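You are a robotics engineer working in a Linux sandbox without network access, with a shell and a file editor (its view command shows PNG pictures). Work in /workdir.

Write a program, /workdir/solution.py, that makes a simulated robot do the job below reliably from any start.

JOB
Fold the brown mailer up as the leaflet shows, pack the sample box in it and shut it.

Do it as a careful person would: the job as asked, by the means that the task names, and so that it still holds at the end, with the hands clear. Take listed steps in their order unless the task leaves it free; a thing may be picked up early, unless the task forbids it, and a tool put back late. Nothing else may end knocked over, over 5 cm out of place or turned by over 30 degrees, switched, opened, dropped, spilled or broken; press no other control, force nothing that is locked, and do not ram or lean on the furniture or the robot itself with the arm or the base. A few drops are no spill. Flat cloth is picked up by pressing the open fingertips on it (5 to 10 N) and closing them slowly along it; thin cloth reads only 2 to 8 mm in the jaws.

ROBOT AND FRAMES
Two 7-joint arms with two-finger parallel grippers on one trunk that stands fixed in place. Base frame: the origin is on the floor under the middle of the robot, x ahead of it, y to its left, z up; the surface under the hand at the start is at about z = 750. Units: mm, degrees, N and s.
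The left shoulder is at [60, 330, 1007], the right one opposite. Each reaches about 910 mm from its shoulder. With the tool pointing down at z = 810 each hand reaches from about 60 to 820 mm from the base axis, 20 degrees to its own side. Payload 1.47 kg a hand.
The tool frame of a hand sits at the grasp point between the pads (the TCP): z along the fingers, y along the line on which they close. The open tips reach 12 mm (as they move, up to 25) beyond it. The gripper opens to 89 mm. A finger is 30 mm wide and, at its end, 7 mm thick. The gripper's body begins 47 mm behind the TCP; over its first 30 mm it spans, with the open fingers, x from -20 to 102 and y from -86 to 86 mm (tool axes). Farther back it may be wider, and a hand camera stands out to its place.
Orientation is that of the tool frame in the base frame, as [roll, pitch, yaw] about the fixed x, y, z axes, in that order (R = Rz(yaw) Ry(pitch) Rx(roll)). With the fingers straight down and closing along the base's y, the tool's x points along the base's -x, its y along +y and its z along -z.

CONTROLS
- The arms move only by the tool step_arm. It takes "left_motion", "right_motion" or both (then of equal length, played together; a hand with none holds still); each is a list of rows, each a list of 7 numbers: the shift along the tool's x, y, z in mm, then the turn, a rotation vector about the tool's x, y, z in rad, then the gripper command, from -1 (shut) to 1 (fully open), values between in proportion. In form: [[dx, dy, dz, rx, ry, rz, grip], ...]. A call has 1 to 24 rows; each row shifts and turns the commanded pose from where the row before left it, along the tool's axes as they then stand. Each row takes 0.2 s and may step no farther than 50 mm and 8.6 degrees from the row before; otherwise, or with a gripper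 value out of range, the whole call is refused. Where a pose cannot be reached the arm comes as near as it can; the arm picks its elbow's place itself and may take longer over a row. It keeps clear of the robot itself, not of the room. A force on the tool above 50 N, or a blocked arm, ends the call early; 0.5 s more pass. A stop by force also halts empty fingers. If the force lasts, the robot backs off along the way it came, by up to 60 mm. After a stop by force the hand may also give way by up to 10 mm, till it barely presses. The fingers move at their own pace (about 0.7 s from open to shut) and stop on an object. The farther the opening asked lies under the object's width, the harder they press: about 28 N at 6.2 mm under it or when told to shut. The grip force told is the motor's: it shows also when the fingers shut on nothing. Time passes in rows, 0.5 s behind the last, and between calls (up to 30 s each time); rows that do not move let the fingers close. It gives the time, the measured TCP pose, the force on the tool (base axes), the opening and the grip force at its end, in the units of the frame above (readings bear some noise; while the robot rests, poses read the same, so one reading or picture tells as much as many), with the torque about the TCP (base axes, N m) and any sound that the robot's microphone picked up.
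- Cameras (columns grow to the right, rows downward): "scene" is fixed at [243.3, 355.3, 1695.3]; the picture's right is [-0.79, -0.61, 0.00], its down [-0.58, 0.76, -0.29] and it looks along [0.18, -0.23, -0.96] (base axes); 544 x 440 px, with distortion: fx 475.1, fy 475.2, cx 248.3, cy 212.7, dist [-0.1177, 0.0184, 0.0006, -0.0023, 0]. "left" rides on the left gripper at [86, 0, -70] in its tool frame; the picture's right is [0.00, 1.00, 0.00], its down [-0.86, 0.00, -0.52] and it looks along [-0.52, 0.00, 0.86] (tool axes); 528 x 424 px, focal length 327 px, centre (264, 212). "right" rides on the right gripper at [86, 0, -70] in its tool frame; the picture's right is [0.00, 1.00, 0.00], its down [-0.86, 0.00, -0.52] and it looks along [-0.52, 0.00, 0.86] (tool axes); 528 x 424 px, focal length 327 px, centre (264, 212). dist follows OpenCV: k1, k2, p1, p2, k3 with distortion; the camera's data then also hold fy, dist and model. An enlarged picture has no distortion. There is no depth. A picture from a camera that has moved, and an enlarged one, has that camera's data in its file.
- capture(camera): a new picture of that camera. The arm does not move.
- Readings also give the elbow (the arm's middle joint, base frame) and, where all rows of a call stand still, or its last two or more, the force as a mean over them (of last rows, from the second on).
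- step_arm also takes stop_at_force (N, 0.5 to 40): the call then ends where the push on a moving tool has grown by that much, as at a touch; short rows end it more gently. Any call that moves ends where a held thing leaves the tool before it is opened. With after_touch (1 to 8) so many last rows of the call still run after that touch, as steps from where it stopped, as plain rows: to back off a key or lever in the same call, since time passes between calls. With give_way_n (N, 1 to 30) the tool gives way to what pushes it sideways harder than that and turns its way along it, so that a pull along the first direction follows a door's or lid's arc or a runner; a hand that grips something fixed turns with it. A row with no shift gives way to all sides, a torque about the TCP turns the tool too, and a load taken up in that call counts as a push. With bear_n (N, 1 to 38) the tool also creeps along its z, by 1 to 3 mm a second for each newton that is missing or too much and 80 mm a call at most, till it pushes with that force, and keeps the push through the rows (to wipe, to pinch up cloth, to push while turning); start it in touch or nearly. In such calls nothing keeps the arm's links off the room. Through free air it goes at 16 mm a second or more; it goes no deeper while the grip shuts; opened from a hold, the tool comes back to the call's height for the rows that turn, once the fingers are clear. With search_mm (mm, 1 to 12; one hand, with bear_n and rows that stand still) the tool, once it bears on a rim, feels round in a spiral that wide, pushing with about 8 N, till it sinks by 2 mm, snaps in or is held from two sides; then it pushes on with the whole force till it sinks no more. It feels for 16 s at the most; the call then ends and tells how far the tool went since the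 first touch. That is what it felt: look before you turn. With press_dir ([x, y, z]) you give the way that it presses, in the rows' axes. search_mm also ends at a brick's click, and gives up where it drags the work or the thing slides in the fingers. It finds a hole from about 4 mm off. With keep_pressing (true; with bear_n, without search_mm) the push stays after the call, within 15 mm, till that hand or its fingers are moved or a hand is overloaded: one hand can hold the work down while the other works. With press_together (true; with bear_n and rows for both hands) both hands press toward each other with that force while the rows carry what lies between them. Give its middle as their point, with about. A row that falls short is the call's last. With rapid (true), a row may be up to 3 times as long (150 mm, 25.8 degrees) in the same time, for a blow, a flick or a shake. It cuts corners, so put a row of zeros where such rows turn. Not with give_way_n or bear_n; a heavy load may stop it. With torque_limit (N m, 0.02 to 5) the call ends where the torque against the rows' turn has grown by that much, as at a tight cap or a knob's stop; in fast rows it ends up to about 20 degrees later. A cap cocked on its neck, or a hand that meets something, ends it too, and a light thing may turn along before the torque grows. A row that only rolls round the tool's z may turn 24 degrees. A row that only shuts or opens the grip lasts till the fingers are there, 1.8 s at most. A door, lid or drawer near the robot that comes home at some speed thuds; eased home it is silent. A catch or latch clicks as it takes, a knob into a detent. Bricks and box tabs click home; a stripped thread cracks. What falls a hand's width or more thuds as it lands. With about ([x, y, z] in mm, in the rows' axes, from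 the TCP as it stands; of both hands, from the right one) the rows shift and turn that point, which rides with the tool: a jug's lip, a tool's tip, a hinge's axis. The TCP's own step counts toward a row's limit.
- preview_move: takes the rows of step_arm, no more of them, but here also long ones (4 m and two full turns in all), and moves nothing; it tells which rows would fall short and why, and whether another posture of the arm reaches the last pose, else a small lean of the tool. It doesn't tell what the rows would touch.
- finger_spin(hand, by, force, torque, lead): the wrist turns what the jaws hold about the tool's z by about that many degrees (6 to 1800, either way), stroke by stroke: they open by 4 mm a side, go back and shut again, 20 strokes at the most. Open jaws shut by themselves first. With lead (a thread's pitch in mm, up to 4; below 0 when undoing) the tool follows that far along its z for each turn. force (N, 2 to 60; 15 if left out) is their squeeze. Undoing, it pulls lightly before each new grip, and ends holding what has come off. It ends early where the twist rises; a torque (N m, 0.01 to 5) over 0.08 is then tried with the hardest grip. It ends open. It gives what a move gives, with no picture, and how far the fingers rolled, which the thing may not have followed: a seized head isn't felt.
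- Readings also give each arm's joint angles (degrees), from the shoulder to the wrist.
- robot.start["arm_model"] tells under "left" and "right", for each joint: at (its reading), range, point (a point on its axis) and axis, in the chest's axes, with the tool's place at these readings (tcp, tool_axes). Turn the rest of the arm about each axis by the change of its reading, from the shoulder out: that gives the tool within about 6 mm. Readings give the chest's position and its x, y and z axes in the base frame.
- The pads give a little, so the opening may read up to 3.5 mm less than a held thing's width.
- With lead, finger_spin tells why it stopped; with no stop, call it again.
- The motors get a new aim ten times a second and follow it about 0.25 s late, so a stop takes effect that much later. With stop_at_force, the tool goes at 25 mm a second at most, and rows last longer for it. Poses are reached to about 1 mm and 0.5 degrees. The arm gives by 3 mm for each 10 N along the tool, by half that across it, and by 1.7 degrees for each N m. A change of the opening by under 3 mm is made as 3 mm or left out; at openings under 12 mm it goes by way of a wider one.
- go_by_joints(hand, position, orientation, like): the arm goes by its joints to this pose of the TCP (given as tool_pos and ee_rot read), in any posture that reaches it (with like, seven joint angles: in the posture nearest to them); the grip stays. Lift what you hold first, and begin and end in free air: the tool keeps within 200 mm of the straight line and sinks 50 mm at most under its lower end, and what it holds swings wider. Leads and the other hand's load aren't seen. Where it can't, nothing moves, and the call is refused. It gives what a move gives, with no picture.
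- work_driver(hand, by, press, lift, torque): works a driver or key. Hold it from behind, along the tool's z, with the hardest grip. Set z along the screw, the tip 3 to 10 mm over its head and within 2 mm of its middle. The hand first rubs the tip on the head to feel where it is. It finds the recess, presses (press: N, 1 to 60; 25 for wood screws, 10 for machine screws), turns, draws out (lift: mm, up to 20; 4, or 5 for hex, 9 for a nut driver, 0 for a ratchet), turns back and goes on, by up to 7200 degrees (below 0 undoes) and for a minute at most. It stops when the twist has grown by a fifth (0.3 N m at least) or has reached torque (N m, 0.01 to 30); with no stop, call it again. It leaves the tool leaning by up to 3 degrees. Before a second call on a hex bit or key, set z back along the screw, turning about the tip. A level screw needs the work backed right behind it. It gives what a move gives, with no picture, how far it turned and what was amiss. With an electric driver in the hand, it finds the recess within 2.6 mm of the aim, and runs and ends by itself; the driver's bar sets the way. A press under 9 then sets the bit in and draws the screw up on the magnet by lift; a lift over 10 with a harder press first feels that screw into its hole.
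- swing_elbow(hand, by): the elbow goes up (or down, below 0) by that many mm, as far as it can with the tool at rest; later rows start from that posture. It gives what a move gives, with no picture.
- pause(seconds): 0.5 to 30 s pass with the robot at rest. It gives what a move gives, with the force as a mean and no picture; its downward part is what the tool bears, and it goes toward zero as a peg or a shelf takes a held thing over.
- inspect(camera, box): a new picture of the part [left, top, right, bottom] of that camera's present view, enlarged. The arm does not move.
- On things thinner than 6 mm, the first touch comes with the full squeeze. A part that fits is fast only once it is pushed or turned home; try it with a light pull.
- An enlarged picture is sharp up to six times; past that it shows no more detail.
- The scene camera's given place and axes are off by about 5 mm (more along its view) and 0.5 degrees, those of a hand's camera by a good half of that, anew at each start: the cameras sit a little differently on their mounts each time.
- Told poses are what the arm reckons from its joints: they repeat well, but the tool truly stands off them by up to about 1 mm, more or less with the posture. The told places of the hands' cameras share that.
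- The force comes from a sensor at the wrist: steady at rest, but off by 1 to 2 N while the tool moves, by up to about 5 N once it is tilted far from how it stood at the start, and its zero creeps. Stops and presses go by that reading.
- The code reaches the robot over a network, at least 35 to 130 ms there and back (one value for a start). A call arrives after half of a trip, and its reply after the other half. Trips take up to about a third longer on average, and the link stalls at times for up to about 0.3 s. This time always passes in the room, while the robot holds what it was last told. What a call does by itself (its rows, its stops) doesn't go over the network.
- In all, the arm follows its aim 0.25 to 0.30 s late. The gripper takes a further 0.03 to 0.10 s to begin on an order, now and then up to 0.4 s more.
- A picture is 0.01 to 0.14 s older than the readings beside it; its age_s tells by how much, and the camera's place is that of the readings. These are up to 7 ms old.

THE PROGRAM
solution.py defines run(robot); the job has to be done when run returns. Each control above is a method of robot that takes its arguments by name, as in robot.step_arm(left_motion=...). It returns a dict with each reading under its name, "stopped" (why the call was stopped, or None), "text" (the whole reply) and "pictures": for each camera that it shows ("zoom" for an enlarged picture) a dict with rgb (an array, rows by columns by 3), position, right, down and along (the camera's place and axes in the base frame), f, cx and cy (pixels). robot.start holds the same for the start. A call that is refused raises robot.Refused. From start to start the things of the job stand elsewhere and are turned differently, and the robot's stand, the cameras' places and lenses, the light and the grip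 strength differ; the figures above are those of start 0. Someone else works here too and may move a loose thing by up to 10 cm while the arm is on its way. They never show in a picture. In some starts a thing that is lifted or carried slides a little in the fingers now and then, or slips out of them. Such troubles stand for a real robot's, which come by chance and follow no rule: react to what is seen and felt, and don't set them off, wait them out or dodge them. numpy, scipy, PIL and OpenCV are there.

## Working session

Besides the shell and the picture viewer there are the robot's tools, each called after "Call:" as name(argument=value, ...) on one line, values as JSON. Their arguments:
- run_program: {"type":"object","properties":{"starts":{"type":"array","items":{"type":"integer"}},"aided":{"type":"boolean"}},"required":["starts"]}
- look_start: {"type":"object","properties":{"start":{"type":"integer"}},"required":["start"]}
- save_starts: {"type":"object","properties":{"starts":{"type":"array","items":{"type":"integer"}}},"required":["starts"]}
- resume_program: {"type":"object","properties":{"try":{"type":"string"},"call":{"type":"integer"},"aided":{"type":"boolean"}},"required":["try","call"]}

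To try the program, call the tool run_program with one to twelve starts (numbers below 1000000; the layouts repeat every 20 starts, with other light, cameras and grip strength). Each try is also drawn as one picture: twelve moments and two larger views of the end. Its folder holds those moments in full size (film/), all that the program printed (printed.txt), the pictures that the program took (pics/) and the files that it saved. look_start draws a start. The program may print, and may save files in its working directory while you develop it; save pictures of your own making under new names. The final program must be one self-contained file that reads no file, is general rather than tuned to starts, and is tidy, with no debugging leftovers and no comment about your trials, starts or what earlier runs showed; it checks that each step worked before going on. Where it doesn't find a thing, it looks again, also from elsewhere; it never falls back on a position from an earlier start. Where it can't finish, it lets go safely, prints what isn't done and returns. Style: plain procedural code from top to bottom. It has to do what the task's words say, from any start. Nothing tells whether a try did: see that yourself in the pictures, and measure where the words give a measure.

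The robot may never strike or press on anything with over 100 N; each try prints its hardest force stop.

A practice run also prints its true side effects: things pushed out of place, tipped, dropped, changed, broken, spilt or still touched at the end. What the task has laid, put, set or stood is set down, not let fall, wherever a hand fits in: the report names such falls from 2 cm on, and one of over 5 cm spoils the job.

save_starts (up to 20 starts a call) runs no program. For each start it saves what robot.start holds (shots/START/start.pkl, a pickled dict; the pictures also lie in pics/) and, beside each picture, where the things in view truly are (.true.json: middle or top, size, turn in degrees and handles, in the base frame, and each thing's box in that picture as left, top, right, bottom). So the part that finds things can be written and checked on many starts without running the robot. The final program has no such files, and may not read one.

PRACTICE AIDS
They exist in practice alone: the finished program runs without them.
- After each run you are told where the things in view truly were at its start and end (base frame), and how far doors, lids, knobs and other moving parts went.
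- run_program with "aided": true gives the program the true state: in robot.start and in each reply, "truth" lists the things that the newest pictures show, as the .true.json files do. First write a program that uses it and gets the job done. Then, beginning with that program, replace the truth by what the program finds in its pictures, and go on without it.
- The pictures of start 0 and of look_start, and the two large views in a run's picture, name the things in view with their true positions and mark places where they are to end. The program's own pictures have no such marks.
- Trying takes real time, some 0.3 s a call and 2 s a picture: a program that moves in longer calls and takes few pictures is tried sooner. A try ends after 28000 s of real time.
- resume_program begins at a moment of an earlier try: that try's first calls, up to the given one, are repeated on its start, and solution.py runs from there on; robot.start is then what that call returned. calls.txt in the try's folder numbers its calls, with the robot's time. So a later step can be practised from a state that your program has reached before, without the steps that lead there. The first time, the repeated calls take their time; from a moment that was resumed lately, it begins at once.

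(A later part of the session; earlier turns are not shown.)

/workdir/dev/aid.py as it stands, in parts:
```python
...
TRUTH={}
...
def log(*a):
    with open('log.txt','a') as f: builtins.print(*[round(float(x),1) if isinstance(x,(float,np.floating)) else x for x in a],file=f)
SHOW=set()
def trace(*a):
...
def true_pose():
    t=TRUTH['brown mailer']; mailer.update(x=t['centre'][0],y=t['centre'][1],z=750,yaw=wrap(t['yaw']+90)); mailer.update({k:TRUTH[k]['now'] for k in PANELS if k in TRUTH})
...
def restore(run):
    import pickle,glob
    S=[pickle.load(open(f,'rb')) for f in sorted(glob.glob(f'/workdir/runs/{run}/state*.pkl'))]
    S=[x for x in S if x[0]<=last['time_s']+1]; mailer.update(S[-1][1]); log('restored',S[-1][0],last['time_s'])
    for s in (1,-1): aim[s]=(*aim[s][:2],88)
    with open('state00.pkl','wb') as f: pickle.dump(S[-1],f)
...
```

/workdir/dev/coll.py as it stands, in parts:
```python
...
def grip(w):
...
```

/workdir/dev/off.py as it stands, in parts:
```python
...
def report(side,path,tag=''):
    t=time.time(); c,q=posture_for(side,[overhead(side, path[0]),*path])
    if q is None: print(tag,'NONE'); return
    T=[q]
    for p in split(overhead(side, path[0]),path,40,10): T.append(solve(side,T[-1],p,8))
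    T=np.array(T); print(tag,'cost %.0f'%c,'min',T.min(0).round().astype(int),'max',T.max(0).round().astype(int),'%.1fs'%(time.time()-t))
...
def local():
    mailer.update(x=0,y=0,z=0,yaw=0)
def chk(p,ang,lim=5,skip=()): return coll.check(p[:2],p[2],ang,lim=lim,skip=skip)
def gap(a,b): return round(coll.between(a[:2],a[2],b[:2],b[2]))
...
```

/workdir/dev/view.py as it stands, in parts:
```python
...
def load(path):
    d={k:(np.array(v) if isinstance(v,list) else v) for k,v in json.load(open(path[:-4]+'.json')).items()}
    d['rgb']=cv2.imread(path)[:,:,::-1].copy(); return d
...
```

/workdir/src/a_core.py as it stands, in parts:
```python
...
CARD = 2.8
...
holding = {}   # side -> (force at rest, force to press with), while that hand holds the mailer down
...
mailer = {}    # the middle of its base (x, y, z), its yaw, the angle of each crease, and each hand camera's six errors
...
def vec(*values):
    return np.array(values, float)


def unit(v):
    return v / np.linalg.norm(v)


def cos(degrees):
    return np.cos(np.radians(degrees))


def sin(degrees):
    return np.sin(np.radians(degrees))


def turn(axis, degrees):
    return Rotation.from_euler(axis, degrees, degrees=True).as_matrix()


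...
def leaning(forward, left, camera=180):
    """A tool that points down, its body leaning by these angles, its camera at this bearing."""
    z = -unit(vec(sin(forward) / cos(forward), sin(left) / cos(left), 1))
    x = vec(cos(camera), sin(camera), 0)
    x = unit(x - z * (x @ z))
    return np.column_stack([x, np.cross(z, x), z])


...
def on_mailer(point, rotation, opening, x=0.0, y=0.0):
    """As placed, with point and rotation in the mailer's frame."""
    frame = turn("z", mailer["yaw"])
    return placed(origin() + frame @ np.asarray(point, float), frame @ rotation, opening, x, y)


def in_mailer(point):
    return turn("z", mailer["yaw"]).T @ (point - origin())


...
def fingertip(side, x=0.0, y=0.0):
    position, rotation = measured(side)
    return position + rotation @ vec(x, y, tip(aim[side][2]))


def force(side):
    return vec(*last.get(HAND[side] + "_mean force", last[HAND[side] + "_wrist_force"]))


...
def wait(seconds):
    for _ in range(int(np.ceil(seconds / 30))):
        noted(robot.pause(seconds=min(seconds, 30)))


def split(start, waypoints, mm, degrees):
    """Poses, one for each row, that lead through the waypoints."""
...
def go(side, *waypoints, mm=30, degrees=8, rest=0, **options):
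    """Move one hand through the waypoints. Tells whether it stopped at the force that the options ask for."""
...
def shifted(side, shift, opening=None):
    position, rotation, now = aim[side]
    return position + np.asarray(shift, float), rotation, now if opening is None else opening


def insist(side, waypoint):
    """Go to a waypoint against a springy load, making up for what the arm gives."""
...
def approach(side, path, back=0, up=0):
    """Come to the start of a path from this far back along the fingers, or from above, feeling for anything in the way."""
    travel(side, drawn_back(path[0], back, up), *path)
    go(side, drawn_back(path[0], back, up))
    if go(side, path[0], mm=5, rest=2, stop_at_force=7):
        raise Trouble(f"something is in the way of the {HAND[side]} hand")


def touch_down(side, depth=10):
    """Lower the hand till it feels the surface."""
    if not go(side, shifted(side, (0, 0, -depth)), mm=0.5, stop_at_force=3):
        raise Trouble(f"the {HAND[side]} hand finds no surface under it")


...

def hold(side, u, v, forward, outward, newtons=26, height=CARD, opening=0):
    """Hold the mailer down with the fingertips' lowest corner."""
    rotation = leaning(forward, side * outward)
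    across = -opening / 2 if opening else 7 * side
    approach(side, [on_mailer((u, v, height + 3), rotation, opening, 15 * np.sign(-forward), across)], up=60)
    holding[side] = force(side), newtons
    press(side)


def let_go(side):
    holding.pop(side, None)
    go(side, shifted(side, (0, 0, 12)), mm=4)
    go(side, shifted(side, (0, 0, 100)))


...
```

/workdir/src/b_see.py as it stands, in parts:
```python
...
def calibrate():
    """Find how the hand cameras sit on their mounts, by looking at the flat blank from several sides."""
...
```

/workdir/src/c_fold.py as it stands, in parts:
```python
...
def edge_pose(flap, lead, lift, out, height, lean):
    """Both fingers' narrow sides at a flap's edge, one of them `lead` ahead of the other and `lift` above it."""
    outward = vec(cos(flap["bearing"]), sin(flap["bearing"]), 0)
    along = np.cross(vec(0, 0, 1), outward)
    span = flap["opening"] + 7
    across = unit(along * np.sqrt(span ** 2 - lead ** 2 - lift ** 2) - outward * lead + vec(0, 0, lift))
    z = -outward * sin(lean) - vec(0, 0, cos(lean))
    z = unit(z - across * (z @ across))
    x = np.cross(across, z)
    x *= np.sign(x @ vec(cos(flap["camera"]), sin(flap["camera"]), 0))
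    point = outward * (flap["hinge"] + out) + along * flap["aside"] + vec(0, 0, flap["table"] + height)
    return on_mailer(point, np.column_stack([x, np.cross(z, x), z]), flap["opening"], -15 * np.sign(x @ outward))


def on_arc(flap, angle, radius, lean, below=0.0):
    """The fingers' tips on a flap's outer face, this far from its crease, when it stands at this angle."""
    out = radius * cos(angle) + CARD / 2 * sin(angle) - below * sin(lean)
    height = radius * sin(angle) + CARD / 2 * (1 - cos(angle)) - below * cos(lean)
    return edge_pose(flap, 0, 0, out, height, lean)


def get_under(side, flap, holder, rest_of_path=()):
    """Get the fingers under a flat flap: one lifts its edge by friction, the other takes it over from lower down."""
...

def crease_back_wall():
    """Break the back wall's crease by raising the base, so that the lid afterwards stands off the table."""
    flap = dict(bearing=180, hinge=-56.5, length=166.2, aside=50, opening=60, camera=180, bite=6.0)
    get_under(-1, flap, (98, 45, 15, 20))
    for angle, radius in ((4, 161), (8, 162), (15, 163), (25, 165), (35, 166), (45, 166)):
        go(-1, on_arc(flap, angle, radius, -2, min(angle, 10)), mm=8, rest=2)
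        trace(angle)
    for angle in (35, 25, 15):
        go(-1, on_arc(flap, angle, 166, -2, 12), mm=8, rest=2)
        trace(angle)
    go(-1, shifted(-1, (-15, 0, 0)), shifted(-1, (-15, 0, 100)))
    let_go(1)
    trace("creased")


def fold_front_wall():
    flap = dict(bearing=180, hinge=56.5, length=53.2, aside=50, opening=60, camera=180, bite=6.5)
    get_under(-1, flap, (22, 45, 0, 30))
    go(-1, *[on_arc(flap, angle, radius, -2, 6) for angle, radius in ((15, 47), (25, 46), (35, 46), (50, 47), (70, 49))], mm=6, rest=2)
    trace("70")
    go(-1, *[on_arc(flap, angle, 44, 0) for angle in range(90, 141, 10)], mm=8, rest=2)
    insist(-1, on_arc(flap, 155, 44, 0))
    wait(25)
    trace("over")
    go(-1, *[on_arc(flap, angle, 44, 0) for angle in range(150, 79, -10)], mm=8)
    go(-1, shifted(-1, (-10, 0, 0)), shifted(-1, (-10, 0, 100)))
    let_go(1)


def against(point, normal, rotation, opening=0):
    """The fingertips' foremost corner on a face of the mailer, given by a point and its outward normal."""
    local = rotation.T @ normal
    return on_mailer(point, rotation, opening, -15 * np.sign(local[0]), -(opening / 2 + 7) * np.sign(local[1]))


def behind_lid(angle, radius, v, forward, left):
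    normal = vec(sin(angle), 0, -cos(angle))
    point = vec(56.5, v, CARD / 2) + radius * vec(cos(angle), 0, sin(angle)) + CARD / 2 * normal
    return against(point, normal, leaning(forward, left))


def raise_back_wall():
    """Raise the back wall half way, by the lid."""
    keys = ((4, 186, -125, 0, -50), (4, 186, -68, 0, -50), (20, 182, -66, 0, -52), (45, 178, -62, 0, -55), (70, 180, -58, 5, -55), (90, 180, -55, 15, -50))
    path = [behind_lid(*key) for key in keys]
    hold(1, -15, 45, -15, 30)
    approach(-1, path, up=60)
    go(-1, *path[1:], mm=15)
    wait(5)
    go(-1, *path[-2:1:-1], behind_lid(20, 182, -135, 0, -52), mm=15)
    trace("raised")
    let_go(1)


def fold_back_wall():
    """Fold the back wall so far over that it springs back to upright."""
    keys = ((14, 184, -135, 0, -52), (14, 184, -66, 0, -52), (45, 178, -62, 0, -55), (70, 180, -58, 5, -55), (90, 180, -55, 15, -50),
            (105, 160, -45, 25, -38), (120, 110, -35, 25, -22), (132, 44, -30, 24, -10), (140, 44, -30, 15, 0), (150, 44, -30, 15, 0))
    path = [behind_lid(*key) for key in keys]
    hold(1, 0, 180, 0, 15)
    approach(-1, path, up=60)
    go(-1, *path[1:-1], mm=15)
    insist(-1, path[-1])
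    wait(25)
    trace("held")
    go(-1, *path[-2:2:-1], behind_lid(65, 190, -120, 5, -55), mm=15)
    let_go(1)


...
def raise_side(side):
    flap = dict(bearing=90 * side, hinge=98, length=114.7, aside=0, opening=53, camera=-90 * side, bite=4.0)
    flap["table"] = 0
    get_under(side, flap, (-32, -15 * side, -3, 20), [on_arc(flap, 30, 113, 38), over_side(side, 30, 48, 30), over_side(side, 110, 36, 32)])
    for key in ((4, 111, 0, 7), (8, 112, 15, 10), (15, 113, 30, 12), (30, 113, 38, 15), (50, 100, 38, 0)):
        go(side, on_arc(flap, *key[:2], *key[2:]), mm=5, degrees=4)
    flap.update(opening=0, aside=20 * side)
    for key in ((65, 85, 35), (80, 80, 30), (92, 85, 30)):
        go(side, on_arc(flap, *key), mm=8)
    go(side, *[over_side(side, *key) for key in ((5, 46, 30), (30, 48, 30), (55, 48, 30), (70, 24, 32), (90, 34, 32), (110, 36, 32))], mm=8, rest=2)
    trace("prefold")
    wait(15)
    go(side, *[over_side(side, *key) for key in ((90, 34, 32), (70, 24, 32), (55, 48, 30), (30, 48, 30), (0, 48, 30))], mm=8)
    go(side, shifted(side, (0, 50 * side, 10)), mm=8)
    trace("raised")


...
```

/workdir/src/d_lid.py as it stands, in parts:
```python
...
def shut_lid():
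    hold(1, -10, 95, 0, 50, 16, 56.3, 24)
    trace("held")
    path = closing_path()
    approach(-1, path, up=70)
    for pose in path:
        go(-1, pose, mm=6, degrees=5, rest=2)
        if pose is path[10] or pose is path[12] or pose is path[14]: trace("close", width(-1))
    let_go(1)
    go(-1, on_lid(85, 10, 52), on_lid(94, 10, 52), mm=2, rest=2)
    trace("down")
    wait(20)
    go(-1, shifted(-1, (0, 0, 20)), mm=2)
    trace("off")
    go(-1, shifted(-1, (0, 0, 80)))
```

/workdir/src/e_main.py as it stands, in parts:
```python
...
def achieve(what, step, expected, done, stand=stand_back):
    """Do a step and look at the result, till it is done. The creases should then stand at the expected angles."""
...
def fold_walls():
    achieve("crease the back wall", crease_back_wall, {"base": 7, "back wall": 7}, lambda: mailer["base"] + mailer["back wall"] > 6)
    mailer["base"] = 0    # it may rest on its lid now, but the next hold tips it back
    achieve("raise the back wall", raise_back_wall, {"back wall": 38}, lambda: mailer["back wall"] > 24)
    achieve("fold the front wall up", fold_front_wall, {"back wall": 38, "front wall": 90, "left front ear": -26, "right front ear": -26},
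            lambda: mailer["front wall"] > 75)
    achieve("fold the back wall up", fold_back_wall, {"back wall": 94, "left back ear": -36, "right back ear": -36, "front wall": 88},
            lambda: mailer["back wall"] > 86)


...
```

```bash
cd /workdir; python - <<'E'
import pickle,json,glob,numpy as np
E=pickle.load(open('dev/edges.pkl','rb'))
names=set()
res={}
for f in glob.glob('shots/*/pics/*.true.json'):
    s=int(f.split('/')[1])%20
    j=json.load(open(f)); j=j if isinstance(j,list) else j.get('things',j)
    for t in j:
        names.add(t['name'])
        if 'leaflet' in t['name']: res[s]=t
for f in glob.glob('runs/*/look*.pkl'):
    s=int(f.split('/')[1].split('start')[1])%20
    if s in res: continue
    t=pickle.load(open(f,'rb'))['truth'].get('leaflet')
    if t: res[s]=t
for s in sorted(res):
    L=res[s]
    a=np.radians(L['yaw']); d=np.array([np.cos(a),np.sin(a)]); n=np.array([-d[1],d[0]]); n*=np.sign(n[0])
    c=np.array(L['centre'][:2])-n*L['size'][1]/2
    p,q=c+210*d,c-210*d
    print(s,'edge',E[s],'foot',p.round(),q.round(),'gap right end',round(min(p,q,key=lambda v:v[1])[0]-E[s]))
E
grep -h " plan " runs/06[13]*/log.txt runs/058*/log.txt | cut -c1-60 | awk '{print $3,$4,$5}' | uniq
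```

```text
0 edge 192.0 foot [674. -38.] [681. 382.] gap right end 482
2 edge 244.0 foot [ 664. -117.] [737. 297.] gap right end 420
3 edge 300.0 foot [ 787. -126.] [700. 284.] gap right end 487
5 edge 208.0 foot [ 664. -176.] [649. 244.] gap right end 456
6 edge 200.0 foot [635. -50.] [679. 368.] gap right end 435
7 edge 298.0 foot [786. -98.] [735. 319.] gap right end 488
8 edge 194.0 foot [670. -83.] [655. 337.] gap right end 476
9 edge 304.0 foot [775. -51.] [709. 364.] gap right end 471
10 edge 242.0 foot [730. -95.] [694. 324.] gap right end 488
11 edge 234.0 foot [709. 133.] [731. 553.] gap right end 475
12 edge 244.0 foot [ 647. -141.] [727. 272.] gap right end 403
13 edge 212.0 foot [657. -31.] [672. 389.] gap right end 445
14 edge 204.0 foot [683. -54.] [632. 363.] gap right end 479
15 edge 286.0 foot [765. 107.] [787. 527.] gap right end 479
16 edge 308.0 foot [ 776. -100.] [710. 315.] gap right end 468
17 edge 348.0 foot [ 797. -128.] [819. 292.] gap right end 449
18 edge 348.0 foot [815. -34.] [808. 386.] gap right end 467
300.0 435.0 480.0
200.0 383.0 428.0
200.0 387.0 432.0
200.0 395.0 440.0
300.0 435.0 480.0
296.0 431.0 476.0
300.0 435.0 480.0
296.0 431.0 476.0
300.0 435.0 480.0
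296.0 431.0 476.0
348.0 483.0 528.0
196.0 403.0 424.0
196.0 387.0 432.0
196.0 383.0 428.0
296.0 431.0 476.0
248.0 420 465
248.0 383.0 428.0
248.0 383.0 416.0
196.0 387.0 432.0
300.0 435.0 480.0
192.0 391.0 272.0
192.0 391.0 436.0
192.0 327.0 264.0
192.0 327.0 180.0
192.0 395.0 440.0
192.0 391.0 436.0
192.0 327.0 252.0
192.0 395.0 440.0
196.0 383.0 408.0
196.0 383.0 416.0
196.0 379.0 420.0
196.0 379.0 424.0
248.0 395.0 440.0
248.0 391.0 436.0
196.0 379.0 420.0
196.0 379.0 424.0
196.0 375.0 420.0
```

```bash
cd /workdir; grep -l " plan 192.0 327" runs/*/log.txt; cat > /tmp/t.py <<'E'
exec(open('/workdir/dev/off.py').read())
local()
def leaf(p,foot):
    d=1e9
    for g,P in coll.grip(round(p[2])).items():
        X=p[0]+P@p[1].T
        d=min(d,((foot+X[:,2]*0.5-X[:,0])*0.89).min())
    return round(d)
for key,B in (((4,186,-125,0,-50),14),((9,175,-125,-15,-50),14),((9,175,-68,-15,-50),14),((20,176,-66,-15,-52),20),((32,176,-64,-8,-53),32),((45,178,-62,0,-55),45),((70,180,-58,5,-55),70),((22,176,-135,-15,-52),43),((22,176,-66,-15,-52),43),((22,176,-66,-15,-52),25),((14,184,-135,0,-52),43)):
    p=behind_lid(*key); print(key,p[0],'leaflet',leaf(p,647-386),chk(p,{'B':B},12))
E
python /tmp/t.py
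```

```text
runs/058_start0/log.txt
(4, 186, -125, 0, -50) [ 257.1 -148.1   23.2] leaflet -21 knuck-/table:10
(9, 175, -125, -15, -50) [ 240.2 -149.7   39. ] leaflet 11 
(9, 175, -68, -15, -50) [240.2 -92.7  39. ] leaflet 11 back+/T:-1 pad+/T:2 pad-/T:9 pad+/Lid:10 pad-/Lid:11
(20, 176, -66, -15, -52) [233.2 -91.1  71. ] leaflet 31 pad+/T:-1 pad-/T:-1 back+/T:-1 back-/T:5 pad-/Lid:10 pad+/Lid:12
(32, 176, -64, -8, -53) [219.4 -88.5 103.2] leaflet 54 pad-/T:-1 back+/T:-1 pad+/T:-1 back-/T:5 pad-/Lid:10 pad+/Lid:11
(45, 178, -62, 0, -55) [198.4 -85.9 134.4] leaflet 78 pad+/T:-1 back+/T:-1 pad-/T:-1 back-/T:6 pad-/Lid:11 pad+/Lid:12
(70, 180, -58, 5, -55) [135.6 -81.2 177.8] leaflet 148 pad+/T:-1 pad-/T:-1 back+/T:1 pad-/Lid:7 back-/T:8 link+/T:11 pad+/Lid:12
(22, 176, -135, -15, -52) [ 231.1 -160.1   76.7] leaflet 36 
(22, 176, -66, -15, -52) [231.1 -91.1  76.7] leaflet 36 
(22, 176, -66, -15, -52) [231.1 -91.1  76.7] leaflet 36 back+/T:-1 pad+/T:-1 pad-/T:3
(14, 184, -135, 0, -52) [ 250.4 -158.4   54. ] leaflet -3 
```

```bash
cd /workdir; python - <<'E'
s=open('src/c_fold.py').read()
s=s.replace("keys = ((4, 186, -125, 0, -50), (4, 186, -68, 0, -50), (20, 182, -66, 0, -52), (45, 178,","keys = ((9, 175, -125, -15, -50), (9, 175, -68, -15, -50), (20, 176, -66, -15, -52), (45, 178,")
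s=s.replace("behind_lid(20, 182, -135, 0, -52), mm=15)","behind_lid(20, 176, -135, -15, -52), mm=15)")
s=s.replace("keys = ((14, 184, -135, 0, -52), (14, 184, -66, 0, -52),","keys = ((20, 176, -135, -15, -52), (20, 176, -66, -15, -52),")
s=s.replace("""    across = unit(along * np.sqrt(span ** 2 - lead ** 2 - lift ** 2) - outward * lead + vec(0, 0, lift))""",
"""    across = unit(flap["leader"] * along * np.sqrt(span ** 2 - lead ** 2 - lift ** 2) - outward * lead + vec(0, 0, lift))""")
s=s.replace("length=166.2, aside=50,","length=166.2, aside=50, leader=-1,").replace("length=53.2, aside=50,","length=53.2, aside=50, leader=-1,").replace("length=114.7, aside=0,","length=114.7, aside=0, leader=side,")
open('src/c_fold.py','w').write(s)
E
dev/mk <<'E'
restore('063_start55')
SHOW.update({'F'})
def bite_test(leader,bite,newtons):
    true_pose()
    flap = dict(bearing=180, hinge=56.5, length=53.2, aside=50, leader=leader, opening=60, camera=180, bite=bite, table=0.0)
    edge=53.2; side=-1; outward=vec(-1,0,0)
    log('---',leader,bite,newtons)
    approach(side, [edge_pose(flap, 3, -1, edge + 9, 4, -2)], up=60)
    touch_down(side)
    hold(1,22,45,0,30,newtons)
    flap["table"] = in_mailer(fingertip(side, -15))[2] - 0.7
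    def at(tag): trace(tag,in_mailer(fingertip(side,-15,33.5))[[0,2]],in_mailer(fingertip(side,-15,-33.5))[[0,2]],TRUTH['front wall']['now'],TRUTH['front wall']['axis'][0]*57.3)
    at('down')
    for k in ((3,-1,edge+1.5-bite,.5),(3,3,edge+1.2-bite,2.5),(3,7,edge+1-bite,4.5),(-2.5,7,edge+1-bite,4.5),(-2.5,0,edge+1-bite,1),(0,0,edge-bite,1)):
        go(side, edge_pose(flap,*k,-2), mm=2, degrees=3, rest=2); at(k[:2])
    go(side, edge_pose(flap,0,0,edge+9,2,-2),mm=3); go(side,shifted(side,(0,0,60))); let_go(1)
bite_test(1,6.5,26)
bite_test(-1,6.5,26)
bite_test(-1,8.5,26)
bite_test(-1,5,26)
E
```

```text
(no output)
```

Call:
resume_program(try="063_start55", call=194, aided=true)

```text
start 55: the program ran to its end; ended at 561 s after 92 calls; force stops 0; side effects: none; picture: runs/064_start55/film.png
truly, at the start (base frame, mm): brown mailer middle [548.0, 136.0, 751.0], turned -35.0 degrees; sample box middle [529.0, -91.0, 763.0], turned -50.0 degrees; brown mailer inside top [550.0, 140.0, 753.0], turned -35.0 degrees; brown mailer front wall middle [501.0, 68.0, 751.0], turned to 0.0 degrees (shut 90.0, open 0.0); brown mailer right front ear middle [600.0, 1.0, 751.0], turned to -0.0 degrees (shut 90.0, open 0.0); brown mailer left inner wall middle [396.0, 241.0, 751.0], turned to 0.0 degrees (shut 90.0, open 0.0); brown mailer left wall top middle [420.0, 224.0, 751.0], turned to 0.0 degrees (shut 90.0, open 0.0); brown mailer left front ear middle [403.0, 137.0, 751.0], turned to -0.0 degrees (shut 90.0, open 0.0); brown mailer left outer wall middle [445.0, 207.0, 751.0], turned to -0.0 degrees (shut 90.0, open 0.0); brown mailer left back ear middle [496.0, 271.0, 751.0], turned to 0.0 degrees (shut 90.0, open 0.0); brown mailer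 right outer wall middle [651.0, 65.0, 751.0], turned to -0.0 degrees (shut 90.0, open 0.0); brown mailer right wall top middle [675.0, 48.0, 751.0], turned to 0.0 degrees (shut 90.0, open 0.0); brown mailer right inner wall middle [699.0, 32.0, 751.0], turned to 0.0 degrees (shut 90.0, open 0.0); brown mailer left lid wing middle [555.0, 333.0, 751.0], turned to 0.0 degrees (shut 90.0, open 0.0); brown mailer back wall middle [595.0, 205.0, 751.0], turned to -0.0 degrees (shut 90.0, open 0.0); brown mailer right back ear middle [693.0, 136.0, 751.0], turned to 0.0 degrees (shut 90.0, open 0.0)
truly, at the end (base frame, mm): brown mailer middle [440.0, -3.0, 751.0], turned -86.0 degrees; sample box middle [400.0, -410.0, 763.0], turned -90.0 degrees; brown mailer inside top [444.0, -3.0, 753.0], turned -86.0 degrees; brown mailer front wall middle [357.0, -10.0, 752.0], turned to 0.9 degrees (shut 90.0, open 0.0); brown mailer right front ear middle [367.0, -129.0, 752.0], turned to 0.1 degrees (shut 90.0, open 0.0); brown mailer back wall middle [516.0, 2.0, 769.0], turned to 41.4 degrees (shut 90.0, open 0.0); brown mailer left back ear middle [506.0, 122.0, 768.0], turned to 0.2 degrees (shut 90.0, open 0.0); brown mailer left lid wing middle [570.0, 113.0, 824.0], turned to 0.4 degrees (shut 90.0, open 0.0); brown mailer lid middle [577.0, 7.0, 823.0], turned to 0.4 degrees (shut 90.0, open 0.0); brown mailer left outer wall middle [431.0, 121.0, 752.0], turned to 0.7 degrees (shut 90.0, open 0.0); brown mailer left wall top middle [429.0, 151.0, 752.0], turned to 0.5 degrees (shut 90.0, open 0.0); brown mailer left front ear middle [350.0, 110.0, 752.0], turned to 0.0 degrees (shut 90.0, open 0.0); brown mailer right outer wall middle [449.0, -128.0, 752.0], turned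 to 0.3 degrees (shut 90.0, open 0.0); brown mailer left inner wall middle [426.0, 180.0, 753.0], turned to 0.4 degrees (shut 90.0, open 0.0); brown mailer tuck flap middle [634.0, 11.0, 875.0], turned to 1.3 degrees (shut 90.0, open 0.0); brown mailer right wall top middle [451.0, -158.0, 752.0], turned to 0.2 degrees (shut 90.0, open 0.0)
truly, parts that move: brown mailer front wall turns from 90 (shut) to 0 (open) degrees: 0 at the start, -0.1 to 6.8 on the way, 0.9 at the end; brown mailer right front ear turns from 90 (shut) to 0 (open) degrees: -0 at the start, -0 to 0.1 on the way, 0.1 at the end; brown mailer left inner wall turns from 90 (shut) to 0 (open) degrees: 0 at the start, 0 to 0.5 on the way, 0.4 at the end; brown mailer left wall top turns from 90 (shut) to 0 (open) degrees: 0 at the start, 0 to 0.6 on the way, 0.5 at the end; brown mailer left front ear turns from 90 (shut) to 0 (open) degrees: -0 at the start, -0 to -0 on the way, 0 at the end; brown mailer left outer wall turns from 90 (shut) to 0 (open) degrees: -0 at the start, -0 to 0.9 on the way, 0.7 at the end; brown mailer left back ear turns from 90 (shut) to 0 (open) degrees: 0 at the start, 0 to 0.2 on the way, 0.2 at the end; brown mailer right outer wall turns from 90 (shut) to 0 (open) degrees: -0 at the start, -0 to 0.4 on the way, 0.3 at the end
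```

```bash
cd /workdir; dev/l
```

```text
runs/064_start55
restored 388.4 388.4
--- 1 6.5 26
417s down [-119.8    1.2] [-117.     0.5] 0.9 -1.1 d0,0,0,0||L-1.9,0.9,23.9 R0.0,-0.3,0.8
419s (3, -1) [-111.1    1.2] [-108.1    0. ] 0.0 -1.1 d1,-1,0,0||L-1.2,0.6,23.6 R-9.5,-0.2,3.8
421s (3, 3) [-109.7    0.3] [-106.8    3.4] 3.0 -1.7 d1,-1,0,1|F=3|L0.3,-0.1,22.9 R-7.6,-1.2,1.3
422s (3, 7) [-109.2    0.4] [-106.4    6.9] 6.4 -1.7 d2,-1,0,1|F=6|L0.7,-0.3,22.8 R-6.7,-1.8,1.0
424s (-2.5, 7) [-107.8    0.6] [-109.5    7.5] 4.8 -1.7 d2,-1,0,1|F=5|L0.8,-0.3,22.8 R-5.8,-1.0,1.1
425s (-2.5, 0) [-107.6    0.5] [-109.4    0.2] 4.6 -1.7 d2,-1,0,1|F=5|L0.9,-0.2,22.8 R-5.9,-1.1,0.9
427s (0, 0) [-107.7    0.3] [-107.1    0.3] 4.4 -1.7 d2,-1,0,1|F=4|L0.9,-0.3,22.8 R-5.8,-0.9,0.5
--- -1 6.5 26
460s down [-116.6    0.1] [-119.5    1. ] 1.3 -1.7 d0,0,0,0|F=1|L-0.0,-0.3,23.2 R0.1,0.1,1.5
462s (3, -1) [-109.9    0.1] [-111.7    1.1] 1.2 -1.7 d0,0,0,0|F=1|L0.5,-0.5,22.9 R-10.1,-0.0,5.5
464s (3, 3) [-109.3    2.5] [-111.4    0.4] 3.4 -1.7 d0,0,0,0|F=3|L0.6,-0.7,22.9 R-10.3,0.7,3.3
465s (3, 7) [-108.4    6.4] [-111.     0.2] 6.7 -2.3 d1,-0,0,0|F=7|L0.7,-0.9,22.7 R-9.0,1.3,3.0
467s (-2.5, 7) [-110.2    7. ] [-108.     0.3] 4.2 -2.3 d1,-0,0,0|F=4|L0.8,-0.7,22.6 R-7.9,-0.1,2.9
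468s (-2.5, 0) [-110.     0.2] [-107.7    0.2] 3.9 -2.3 d1,-0,0,1|F=4|L1.0,-0.7,22.6 R-8.2,-1.3,4.0
470s (0, 0) [-108.1    0.5] [-107.5    0.5] 3.7 -2.3 d1,-0,0,1|F=4|L1.1,-0.7,22.6 R-7.6,-1.3,4.1
--- -1 8.5 26
502s down [-117.2    0.4] [-120.2    1.3] 1.1 -2.3 d0,0,-0,0|F=1|L-0.7,-0.7,22.9 R-0.2,-0.2,1.6
505s (3, -1) [-109.4   -0.1] [-110.9    0.6] 1.0 -2.3 d0,0,-0,0|F=1|L-0.0,-0.9,22.4 R-14.1,-0.9,7.8
507s (3, 3) [-108.     1.8] [-110.    -0.3] 2.7 -2.9 d1,-0,-0,0|F=3|L0.1,-0.8,22.4 R-12.7,0.2,4.3
508s (3, 7) [-107.1    5.7] [-109.6   -0.2] 6.5 -3.4 d2,-0,-0,0|F=6|L0.6,-0.1,22.5 R-11.9,-0.7,4.6
510s (-2.5, 7) [-108.4    6.2] [-106.2   -0.3] 6.6 -3.4 d2,-0,-0,0|F=7|L0.8,-0.2,22.4 R-10.5,-1.2,4.2
511s (-2.5, 0) [-107.5   -0.3] [-105.     0.1] 5.7 -4.0 d3,-0,-0,1|F=6|L1.2,-0.4,22.1 R-10.0,-0.6,4.9
513s (0, 0) [-105.9    0.1] [-105.2    0.2] 5.7 -4.0 d3,-0,-0,1|F=6|L1.4,-0.4,22.1 R-8.7,-1.2,5.2
--- -1 5 26
545s down [-117.     0.4] [-119.9    1.2] 0.5 -4.0 d0,0,0,0||L-0.2,0.8,22.9 R-0.0,-0.0,1.2
548s (3, -1) [-109.4    0.1] [-111.5    1. ] 0.4 -4.0 d0,0,0,0||L0.3,0.6,22.8 R-7.2,-1.0,5.4
549s (3, 3) [-109.2    2.3] [-111.5    0.1] 2.9 -4.0 d0,0,0,0|F=3|L0.3,0.5,22.8 R-7.4,0.6,1.8
551s (3, 7) [-108.6    6.4] [-111.1    0.2] 6.8 -4.0 d1,-0,0,0|F=7|L0.5,0.3,22.7 R-7.5,0.4,2.5
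552s (-2.5, 7) [-110.8    6.8] [-108.7    0.3] 4.1 -4.0 d1,-0,0,0|F=4|L0.6,0.3,22.6 R-8.1,-0.7,5.0
554s (-2.5, 0) [-110.5    0.1] [-108.4    0.4] 3.6 -4.0 d1,-0,0,0|F=4|L0.7,0.3,22.5 R-7.0,-0.9,3.7
555s (0, 0) [-108.5    0.1] [-108.2    0.2] 3.5 -4.0 d1,-0,0,0|F=4|L0.7,0.4,22.6 R-5.6,-1.4,3.6
```

```bash
cd /workdir; mkdir -p bak/src_063; cp src/*.py bak/src_063/; python - <<'E'
s=open('src/a_core.py').read()
old=s[s.index("def hold("):s.index("    holding[side] = force(side), newtons")]
s=s.replace(old,'''def hold(side, u, v, forward, outward, newtons=26, height=CARD, opening=0, camera=180):
    """Hold the mailer down, the fingertips' lowest corner at (u, v, height)."""
    rotation = leaning(forward, side * outward, camera)
    corner = -np.sign(rotation[2, :2].round(3)) * (15, opening / 2 + 7)
    approach(side, [on_mailer((u, v, height + 3), rotation, opening, *corner)], up=60)
''')
open('src/a_core.py','w').write(s)
s=open('src/d_lid.py').read()
s=s.replace("hold(1, -10, 95, 0, 50, 16, 56.3, 24)","hold(1, -10, 114.9, 0, 50, 16, 32.6, 24)    # the upper finger bears on the side wall, the lower one is outside it")
open('src/d_lid.py','w').write(s)
s=open('src/c_fold.py').read()
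old=s[s.index("def crease_back_wall"):s.index("def against(")]
s=s.replace(old,'''def crease_walls():
    """Break the creases of the back and the front wall, so that both afterwards stand off the table.

    One finger of the left hand holds the back wall down. The right hand raises the base by the front wall's edge
    till it meets the left hand's other finger, and bends the front wall on from there.
    """
    flap = dict(bearing=180, hinge=-56.5, length=166.2, aside=50, leader=-1, opening=60, camera=180, bite=6.0)
    get_under(-1, flap, (70, 35, 33, 10, 26, CARD, 50, 90))
    for angle, radius in ((4, 161), (8, 162), (15, 163), (25, 165), (35, 166), (40, 165)):
        go(-1, on_arc(flap, angle, radius, -2, min(angle, 10)), mm=8, rest=2)
        trace(angle)
    wall = dict(flap, hinge=113 * cos(40) - 56.5, table=flap["table"] + 113 * sin(40))
    for angle, radius in ((50, 48), (62, 48), (75, 49), (90, 50), (105, 50)):
        go(-1, on_arc(wall, angle, radius, -2, 10), mm=6, rest=2)
        trace(angle)
    for angle, radius in ((50, 152), (38, 157), (24, 161), (20, 175)):
        go(-1, on_arc(flap, angle, radius, -2, 12), mm=8, rest=2)
        trace(angle)
    go(-1, shifted(-1, (0, 0, 100)))
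    let_go(1)
    trace("creased")


def fold_front_wall():
    """Fold the front wall so far over that it springs back to upright."""
    flap = dict(bearing=180, hinge=56.5, table=0, aside=50, leader=-1, opening=60, camera=180)
    path = [on_arc(flap, *key) for key in ((8, 62, -2, 6), (15, 48, -2, 6), (25, 47, -2, 6), (35, 47, -2, 6), (50, 47, -2, 6), (70, 49, -2, 6))]
    path += [on_arc(flap, angle, 44, 0) for angle in (90, 100, 110, 120, 130, 140, 155)]
    approach(-1, path, up=60)
    hold(1, 22, 45, 0, 30)
    for pose in path[1:-1]:
        go(-1, pose, mm=6, rest=2)
        trace("arc")
    insist(-1, path[-1])
    wait(25)
    trace("over")
    go(-1, *[on_arc(flap, angle, 44, 0) for angle in range(150, 79, -10)], mm=8)
    go(-1, shifted(-1, (-10, 0, 0)), shifted(-1, (-10, 0, 100)))
    let_go(1)


''')
open('src/c_fold.py','w').write(s)
s=open('src/e_main.py').read()
s=s.replace('''    achieve("crease the back wall", crease_back_wall, {"base": 7, "back wall": 7}, lambda: mailer["base"] + mailer["back wall"] > 6)''',
'''    achieve("crease the walls", crease_walls, {"base": 7, "back wall": 7, "front wall": 25},
            lambda: mailer["base"] + mailer["back wall"] > 9 and mailer["front wall"] > 12)''')
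s=s.replace('''{"back wall": 38}, lambda: mailer["back wall"] > 24)''','''{"back wall": 38, "front wall": 25}, lambda: mailer["back wall"] > 24)''')
open('src/e_main.py','w').write(s)
E
cat > /tmp/t.py <<'E'
exec(open('/workdir/dev/off.py').read())
def H():
    R=leaning(33,10,90); c=-np.sign(R[2,:2].round(3))*(15,32); return on_mailer((70,35,CARD),R,50,*c)
for x in (375,420,490):
    mailer.update(x=x); report(1,[H()],str(x))
local(); h=H()
flap = dict(bearing=180, hinge=-56.5, length=166.2, aside=50, leader=-1, opening=60, camera=180, bite=6.0,table=0)
wall = dict(flap, hinge=113 * cos(40) - 56.5, table=flap["table"] + 113 * sin(40))
for a in (50,75,105): print(a,gap(h,on_arc(wall,a,50,-2,10)))
# base tilted: express the holder in the tilted base's frame
for tilt in (38,40,42):
    R=turn('y',-tilt); c=vec(56.5,0,1.4); p=(c+R@(h[0]-c),R@h[1],50)
    print(tilt,chk(p,{'B':tilt,'F':65},22))
E
python /tmp/t.py
```

```text
375 cost 14 min [ 69  32 -60  78  43  90  91] max [ 72  49 -52  97  53 115 106] 0.0s
420 cost 13 min [ 57  39 -54  65  46  94  92] max [ 62  54 -49  85  53 120 106] 0.0s
490 cost 13 min [ 46  39 -54  60  45 102  97] max [ 54  65 -45  69  54 121 103] 0.0s
50 93
75 78
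105 56
38 pad+/B:0 pad-/base:2 back+/B:5 pad+/base:8 back-/base:12 back+/base:20
40 pad+/B:0 pad-/base:1 back+/B:5 pad+/base:8 back-/base:10 back+/base:20
42 pad-/base:-1 pad+/B:0 back+/B:5 back-/base:8 pad+/base:8 back+/base:20
```

```bash
cd /workdir; grep -n "def crease_walls" src/c_fold.py; dev/mk <<'E'
restore('063_start55')
SHOW.update({'F','B','Lid','lFE','rFE'})
calibrate()
fold_walls()
E
```

```text
47:def crease_walls():
```

Call:
resume_program(try="063_start55", call=108, aided=true)

```text
start 55: the program ran to its end; ended at 615 s after 207 calls; force stops 0; side effects: none; picture: runs/065_start55/film.png
truly, at the start (base frame, mm): brown mailer middle [548.0, 136.0, 751.0], turned -35.0 degrees; sample box middle [529.0, -91.0, 763.0], turned -50.0 degrees; brown mailer inside top [550.0, 140.0, 753.0], turned -35.0 degrees; brown mailer front wall middle [501.0, 68.0, 751.0], turned to 0.0 degrees (shut 90.0, open 0.0); brown mailer right front ear middle [600.0, 1.0, 751.0], turned to -0.0 degrees (shut 90.0, open 0.0); brown mailer left inner wall middle [396.0, 241.0, 751.0], turned to 0.0 degrees (shut 90.0, open 0.0); brown mailer left wall top middle [420.0, 224.0, 751.0], turned to 0.0 degrees (shut 90.0, open 0.0); brown mailer left front ear middle [403.0, 137.0, 751.0], turned to -0.0 degrees (shut 90.0, open 0.0); brown mailer left outer wall middle [445.0, 207.0, 751.0], turned to -0.0 degrees (shut 90.0, open 0.0); brown mailer left back ear middle [496.0, 271.0, 751.0], turned to 0.0 degrees (shut 90.0, open 0.0); brown mailer right outer wall middle [651.0, 65.0, 751.0], turned to -0.0 degrees (shut 90.0, open 0.0); brown mailer right wall top middle [675.0, 48.0, 751.0], turned to 0.0 degrees (shut 90.0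, open 0.0); brown mailer right inner wall middle [699.0, 32.0, 751.0], turned to 0.0 degrees (shut 90.0, open 0.0); brown mailer left lid wing middle [555.0, 333.0, 751.0], turned to 0.0 degrees (shut 90.0, open 0.0); brown mailer back wall middle [595.0, 205.0, 751.0], turned to -0.0 degrees (shut 90.0, open 0.0); brown mailer right back ear middle [693.0, 136.0, 751.0], turned to 0.0 degrees (shut 90.0, open 0.0)
truly, at the end (base frame, mm): brown mailer middle [435.0, -4.0, 752.0], turned -88.0 degrees; sample box middle [400.0, -410.0, 763.0], turned -90.0 degrees; brown mailer inside top [439.0, -4.0, 753.0], turned -88.0 degrees; brown mailer left inner wall middle [428.0, 180.0, 752.0], turned to 0.4 degrees (shut 90.0, open 0.0); brown mailer right front ear middle [359.0, -127.0, 755.0], turned to -0.0 degrees (shut 90.0, open 0.0); brown mailer left front ear middle [349.0, 112.0, 755.0], turned to -0.0 degrees (shut 90.0, open 0.0); brown mailer right inner wall middle [443.0, -188.0, 752.0], turned to 0.2 degrees (shut 90.0, open 0.0); brown mailer left wall top middle [429.0, 150.0, 752.0], turned to 0.5 degrees (shut 90.0, open 0.0); brown mailer right wall top middle [442.0, -159.0, 752.0], turned to 0.2 degrees (shut 90.0, open 0.0); brown mailer left outer wall middle [430.0, 121.0, 752.0], turned to 0.1 degrees (shut 90.0, open 0.0); brown mailer right outer wall middle [440.0, -129.0, 752.0], turned to 0.2 degrees (shut 90.0, open 0.0); brown mailer left back ear middle [512.0, 119.0, 753.0], turned to 0.2 degrees (shut 90.0, open 0.0); brown mailer right back ear middle [522.0, -121.0, 753.0], turned to 0.2 degrees (shut 90.0, open 0.0); brown mailer front wall middle [353.0, -8.0, 756.0], turned to 8.9 degrees (shut 90.0, open 0.0); brown mailer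 left lid wing middle [597.0, 108.0, 756.0], turned to 0.3 degrees (shut 90.0, open 0.0); brown mailer back wall middle [518.0, -1.0, 753.0], turned to 2.5 degrees (shut 90.0, open 0.0)
truly, parts that move: brown mailer front wall turns from 90 (shut) to 0 (open) degrees: 0 at the start, -0.1 to 22.4 on the way, 8.9 at the end; brown mailer right front ear turns from 90 (shut) to 0 (open) degrees: -0 at the start, -0 to -0 on the way, -0 at the end; brown mailer left inner wall turns from 90 (shut) to 0 (open) degrees: 0 at the start, 0 to 0.5 on the way, 0.4 at the end; brown mailer left wall top turns from 90 (shut) to 0 (open) degrees: 0 at the start, 0 to 0.6 on the way, 0.5 at the end; brown mailer left front ear turns from 90 (shut) to 0 (open) degrees: -0 at the start, -0 to -0 on the way, -0 at the end; brown mailer left outer wall turns from 90 (shut) to 0 (open) degrees: -0 at the start, -0 to 2.2 on the way, 0.1 at the end; brown mailer left back ear turns from 90 (shut) to 0 (open) degrees: 0 at the start, 0 to 0.2 on the way, 0.2 at the end; brown mailer right outer wall turns from 90 (shut) to 0 (open) degrees: -0 at the start, -0 to 1.6 on the way, 0.2 at the end
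```

```bash
cd /workdir; dev/l
```

```text
runs/065_start55
restored 209.1 209.1
248s calibrated [-3.9 -6.4  0.8 -0.2  0.3 -1.  -3.8  7.5 -0.2  0.6 -0.  -0.7] d-0,1,1,-1||L0.6,0.2,0.5 R-0.8,-0.5,0.8
248s STEP crease the walls d-0,1,1,-1||L0.6,0.2,0.5 R-0.8,-0.5,0.8
292s push -0.4 0.1 [-11.4   0.1   5.5] d-0,1,-0,-1||L-0.2,-0.2,22.6 R-11.7,-0.4,6.2
294s under [-11.6  -0.6   4.6] d-0,-0,2,-1 tilt2|B=2|L0.8,-0.9,22.2 R-11.8,-1.1,5.3
296s 4 d1,-0,4,-0 tilt3|B=4|L0.9,-1.1,22.3 R-8.2,-0.5,0.5
297s 8 d1,-0,6,-0 tilt6|F=1 B=6|L1.0,-1.1,22.3 R-7.6,-0.3,0.5
299s 15 d2,-0,11,-0 tilt11|F=4 B=11|L1.1,-1.0,22.3 R-7.1,-0.8,0.7
301s 25 d3,-0,17,-0 tilt17|F=15 B=17|L2.1,-0.8,25.6 R-4.8,-1.4,-2.5
302s 35 d1,-0,1,-0 tilt1|F=7|L0.2,-0.4,23.4 R-0.4,-0.6,0.5
304s 40 d1,-0,1,-0 tilt1|F=7|L0.2,-0.4,23.1
305s 50 d1,-0,1,-0 tilt1|F=7|L0.2,-0.3,23.1 R-0.4,-0.5,0.5
307s 62 d1,-0,1,-0 tilt1|F=7|L0.2,-0.2,23.1
308s 75 d1,-0,1,-0 tilt1|F=7|L0.1,-0.2,23.1
310s 90 d1,-0,1,-0 tilt1|F=7|L0.1,-0.1,23.1
312s 105 d1,-0,1,-0 tilt1|F=7|L0.1,-0.1,23.1
314s 50 d1,-0,1,-0 tilt1|F=7|L0.1,0.0,23.1
316s 38 d1,-0,1,-0 tilt1|F=7|L0.1,0.1,23.1
318s 24 d1,-0,1,-0 tilt1|F=7|L0.1,0.1,23.0
320s 20 d1,-0,1,-0 tilt1|F=7|L0.1,0.2,23.1
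324s creased d1,-0,-0,-0|F=7|L0.7,-0.3,0.3
339s look02 366 d-0.0,0.8,-0.4,-0.7 F=6/7
339s STEP crease the walls d-0,1,-0,-1|F=7|L0.6,0.1,0.7 R-0.9,-0.5,0.6
382s push -0.4 -0.0 [-10.4  -0.7   4.6] d-0,1,1,-1 tilt1|F=7|L-0.5,-0.1,23.1 R-10.3,-0.9,5.9
386s under [-9.5 -0.7  3.2] d1,-0,2,0 tilt1|F=13 B=1|L1.1,-0.7,21.4 R-9.4,-1.0,4.5
387s 4 d2,-0,4,0 tilt3|F=13 B=3|L1.5,-0.7,21.4 R-4.3,0.7,0.7
388s 8 d2,-0,6,0 tilt6|F=13 B=6|L1.4,-0.6,21.4 R-3.0,0.6,0.4
390s 15 d2,-0,12,0 tilt11|F=13 B=11|L1.4,-0.5,21.4 R-2.3,-0.2,0.4
392s 25 d3,-0,15,0 tilt15|F=20 B=14|L3.2,-1.2,22.5 R-3.5,-1.7,-1.0
394s 35 d1,-0,1,0 tilt1|F=7|L1.3,-0.4,21.7
395s 40 d1,-0,1,0 tilt1|F=7|L1.4,-0.4,21.6
396s 50 d1,-0,1,0 tilt1|F=7|L1.3,-0.3,21.6 R-0.2,-0.3,0.7
398s 62 d1,-0,1,0 tilt1|F=7|L1.3,-0.3,21.6 R0.0,-0.4,0.8
400s 75 d1,-0,1,0 tilt1|F=7|L1.3,-0.2,21.6
402s 90 d1,-0,1,0 tilt1|F=7|L1.3,-0.2,21.7
404s 105 d1,-0,1,0 tilt1|F=7|L1.2,-0.2,21.6
406s 50 d1,-0,1,0 tilt1|F=7|L1.2,-0.2,21.6
408s 38 d1,-0,1,0 tilt1|F=7|L1.2,-0.2,21.6 R-0.1,-0.4,0.7
410s 24 d1,-0,1,0 tilt1|F=7|L1.2,-0.1,21.6
412s 20 d1,-0,1,0 tilt1|F=7|L1.2,-0.1,21.6
417s creased d1,-0,-0,0|F=7|
434s look03 368 d-0.3,1.3,-0.4,-0.6 F=6/7
434s STEP crease the walls d-0,1,-0,-1|F=7|L0.6,-0.2,0.8
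476s push -0.2 -0.2 [-10.2  -0.6   4.5] d-0,1,1,-1 tilt1|F=7|L-0.1,-0.6,21.6 R-10.5,-0.6,5.2
479s under [-10.7  -2.5   4.4] d1,0,2,-1 tilt2|F=10 B=2|L0.7,-0.9,21.2 R-10.9,-2.5,5.2
480s 4 d1,0,4,-1 tilt4|F=11 B=4|L0.5,-0.8,21.4 R-6.6,-1.6,1.3
481s 8 d1,0,7,-1 tilt6|F=11 B=6|L0.5,-0.7,21.4 R-4.9,-2.3,1.0
483s 15 d2,0,12,-1 tilt12|F=13 B=12|L0.5,-0.6,21.6 R-2.3,-1.3,0.2
485s 25 d3,0,15,-1 tilt15|F=22 B=15|L1.9,-0.9,23.1 R-3.3,-0.8,-1.3
487s 35 d1,0,1,-1 tilt1|F=7|L0.2,-0.6,21.8 R-0.0,-0.1,0.9
488s 40 d1,0,1,-1 tilt1|F=7|L0.4,-0.6,21.6 R0.1,-0.2,0.8
490s 50 d1,0,1,-1 tilt1|F=7|L0.3,-0.6,21.5
491s 62 d1,0,1,-1 tilt1|F=7|L0.3,-0.5,21.5
493s 75 d1,0,1,-1 tilt1|F=7|L0.2,-0.4,21.6 R0.0,-0.2,0.8
494s 90 d1,0,1,-1 tilt1|F=7|L0.2,-0.3,21.6
496s 105 d1,0,1,-1 tilt1|F=7|L0.2,-0.3,21.6 R-0.1,-0.0,1.0
498s 50 d1,0,1,-1 tilt1|F=7|L0.2,-0.2,21.6 R0.2,0.0,1.1
500s 38 d1,0,1,-1 tilt1|F=7|L0.2,-0.2,21.6
502s 24 d1,0,1,-1 tilt1|F=7|L0.2,-0.2,21.6
504s 20 d1,0,1,-1 tilt1|F=7|L0.2,-0.2,21.6 R-0.0,0.1,0.8
508s creased d1,0,1,-1|F=7 B=2|R0.1,-0.1,0.8
523s look04 369 d0.0,0.9,0.6,-0.9 F=7/7
523s STEP crease the walls d0,1,1,-1|F=7 B=2|L0.5,0.2,0.7 R-0.4,-0.2,0.8
568s push -0.3 -0.5 [-10.9  -1.6   4.5] d0,1,2,-1 tilt2|F=7 B=2|L-0.3,-0.4,23.4 R-10.7,-1.9,6.1
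570s under [-11.2  -2.8   3.2] d0,1,3,-1 tilt2|F=11 B=2|L0.6,-1.0,23.1 R-11.1,-3.1,4.8
572s 4 d1,1,4,-1 tilt4|F=12 B=4|L0.4,-0.9,23.1 R-7.6,-1.1,1.5
573s 8 d1,1,7,-1 tilt7|F=12 B=7|L0.4,-0.8,23.2 R-5.4,-2.1,1.3
575s 15 d2,1,12,-1 tilt12|F=15 B=12|L0.5,-0.6,23.4 R-2.8,-1.7,0.4
576s 25 d2,1,15,-1 tilt15|F=22 B=15|L1.4,-0.7,25.0 R-3.9,-1.3,-0.7
578s 35 d0,1,1,-1 tilt1|F=9|L0.3,-0.6,23.6 R0.3,-0.2,1.1
580s 40 d0,1,1,-1 tilt1|F=9|L0.3,-0.7,23.1
582s 50 d0,1,1,-1 tilt1|F=9|L0.3,-0.6,23.2 R0.4,-0.0,0.7
583s 62 d0,1,1,-1 tilt1|F=9|L0.2,-0.6,23.2 R0.4,-0.2,1.0
584s 75 d0,1,1,-1 tilt1|F=9|L0.2,-0.5,23.1 R0.3,-0.3,0.9
586s 90 d0,1,1,-1 tilt1|F=9|L0.2,-0.4,23.2 R0.1,-0.5,0.8
588s 105 d0,1,1,-1 tilt1|F=9|L0.1,-0.4,23.1 R0.4,-0.2,0.7
590s 50 d0,1,1,-1 tilt1|F=9|L0.1,-0.3,23.1 R0.4,-0.4,0.9
592s 38 d0,1,1,-1 tilt1|F=9|L0.1,-0.2,23.1 R0.4,-0.4,0.7
594s 24 d0,1,1,-1 tilt1|F=9|L0.1,-0.2,23.1 R0.2,-0.2,1.1
596s 20 d0,1,1,-1 tilt1|F=9|L0.1,-0.2,23.1
600s creased d0,1,1,-1|F=9 B=2|
615s look05 367 d-0.7,1.4,0.6,-1.3 F=9/9
TROUBLE could not crease the walls
615s end d-1,1,1,-1|F=9 B=2|R-0.2,-0.4,0.7
```

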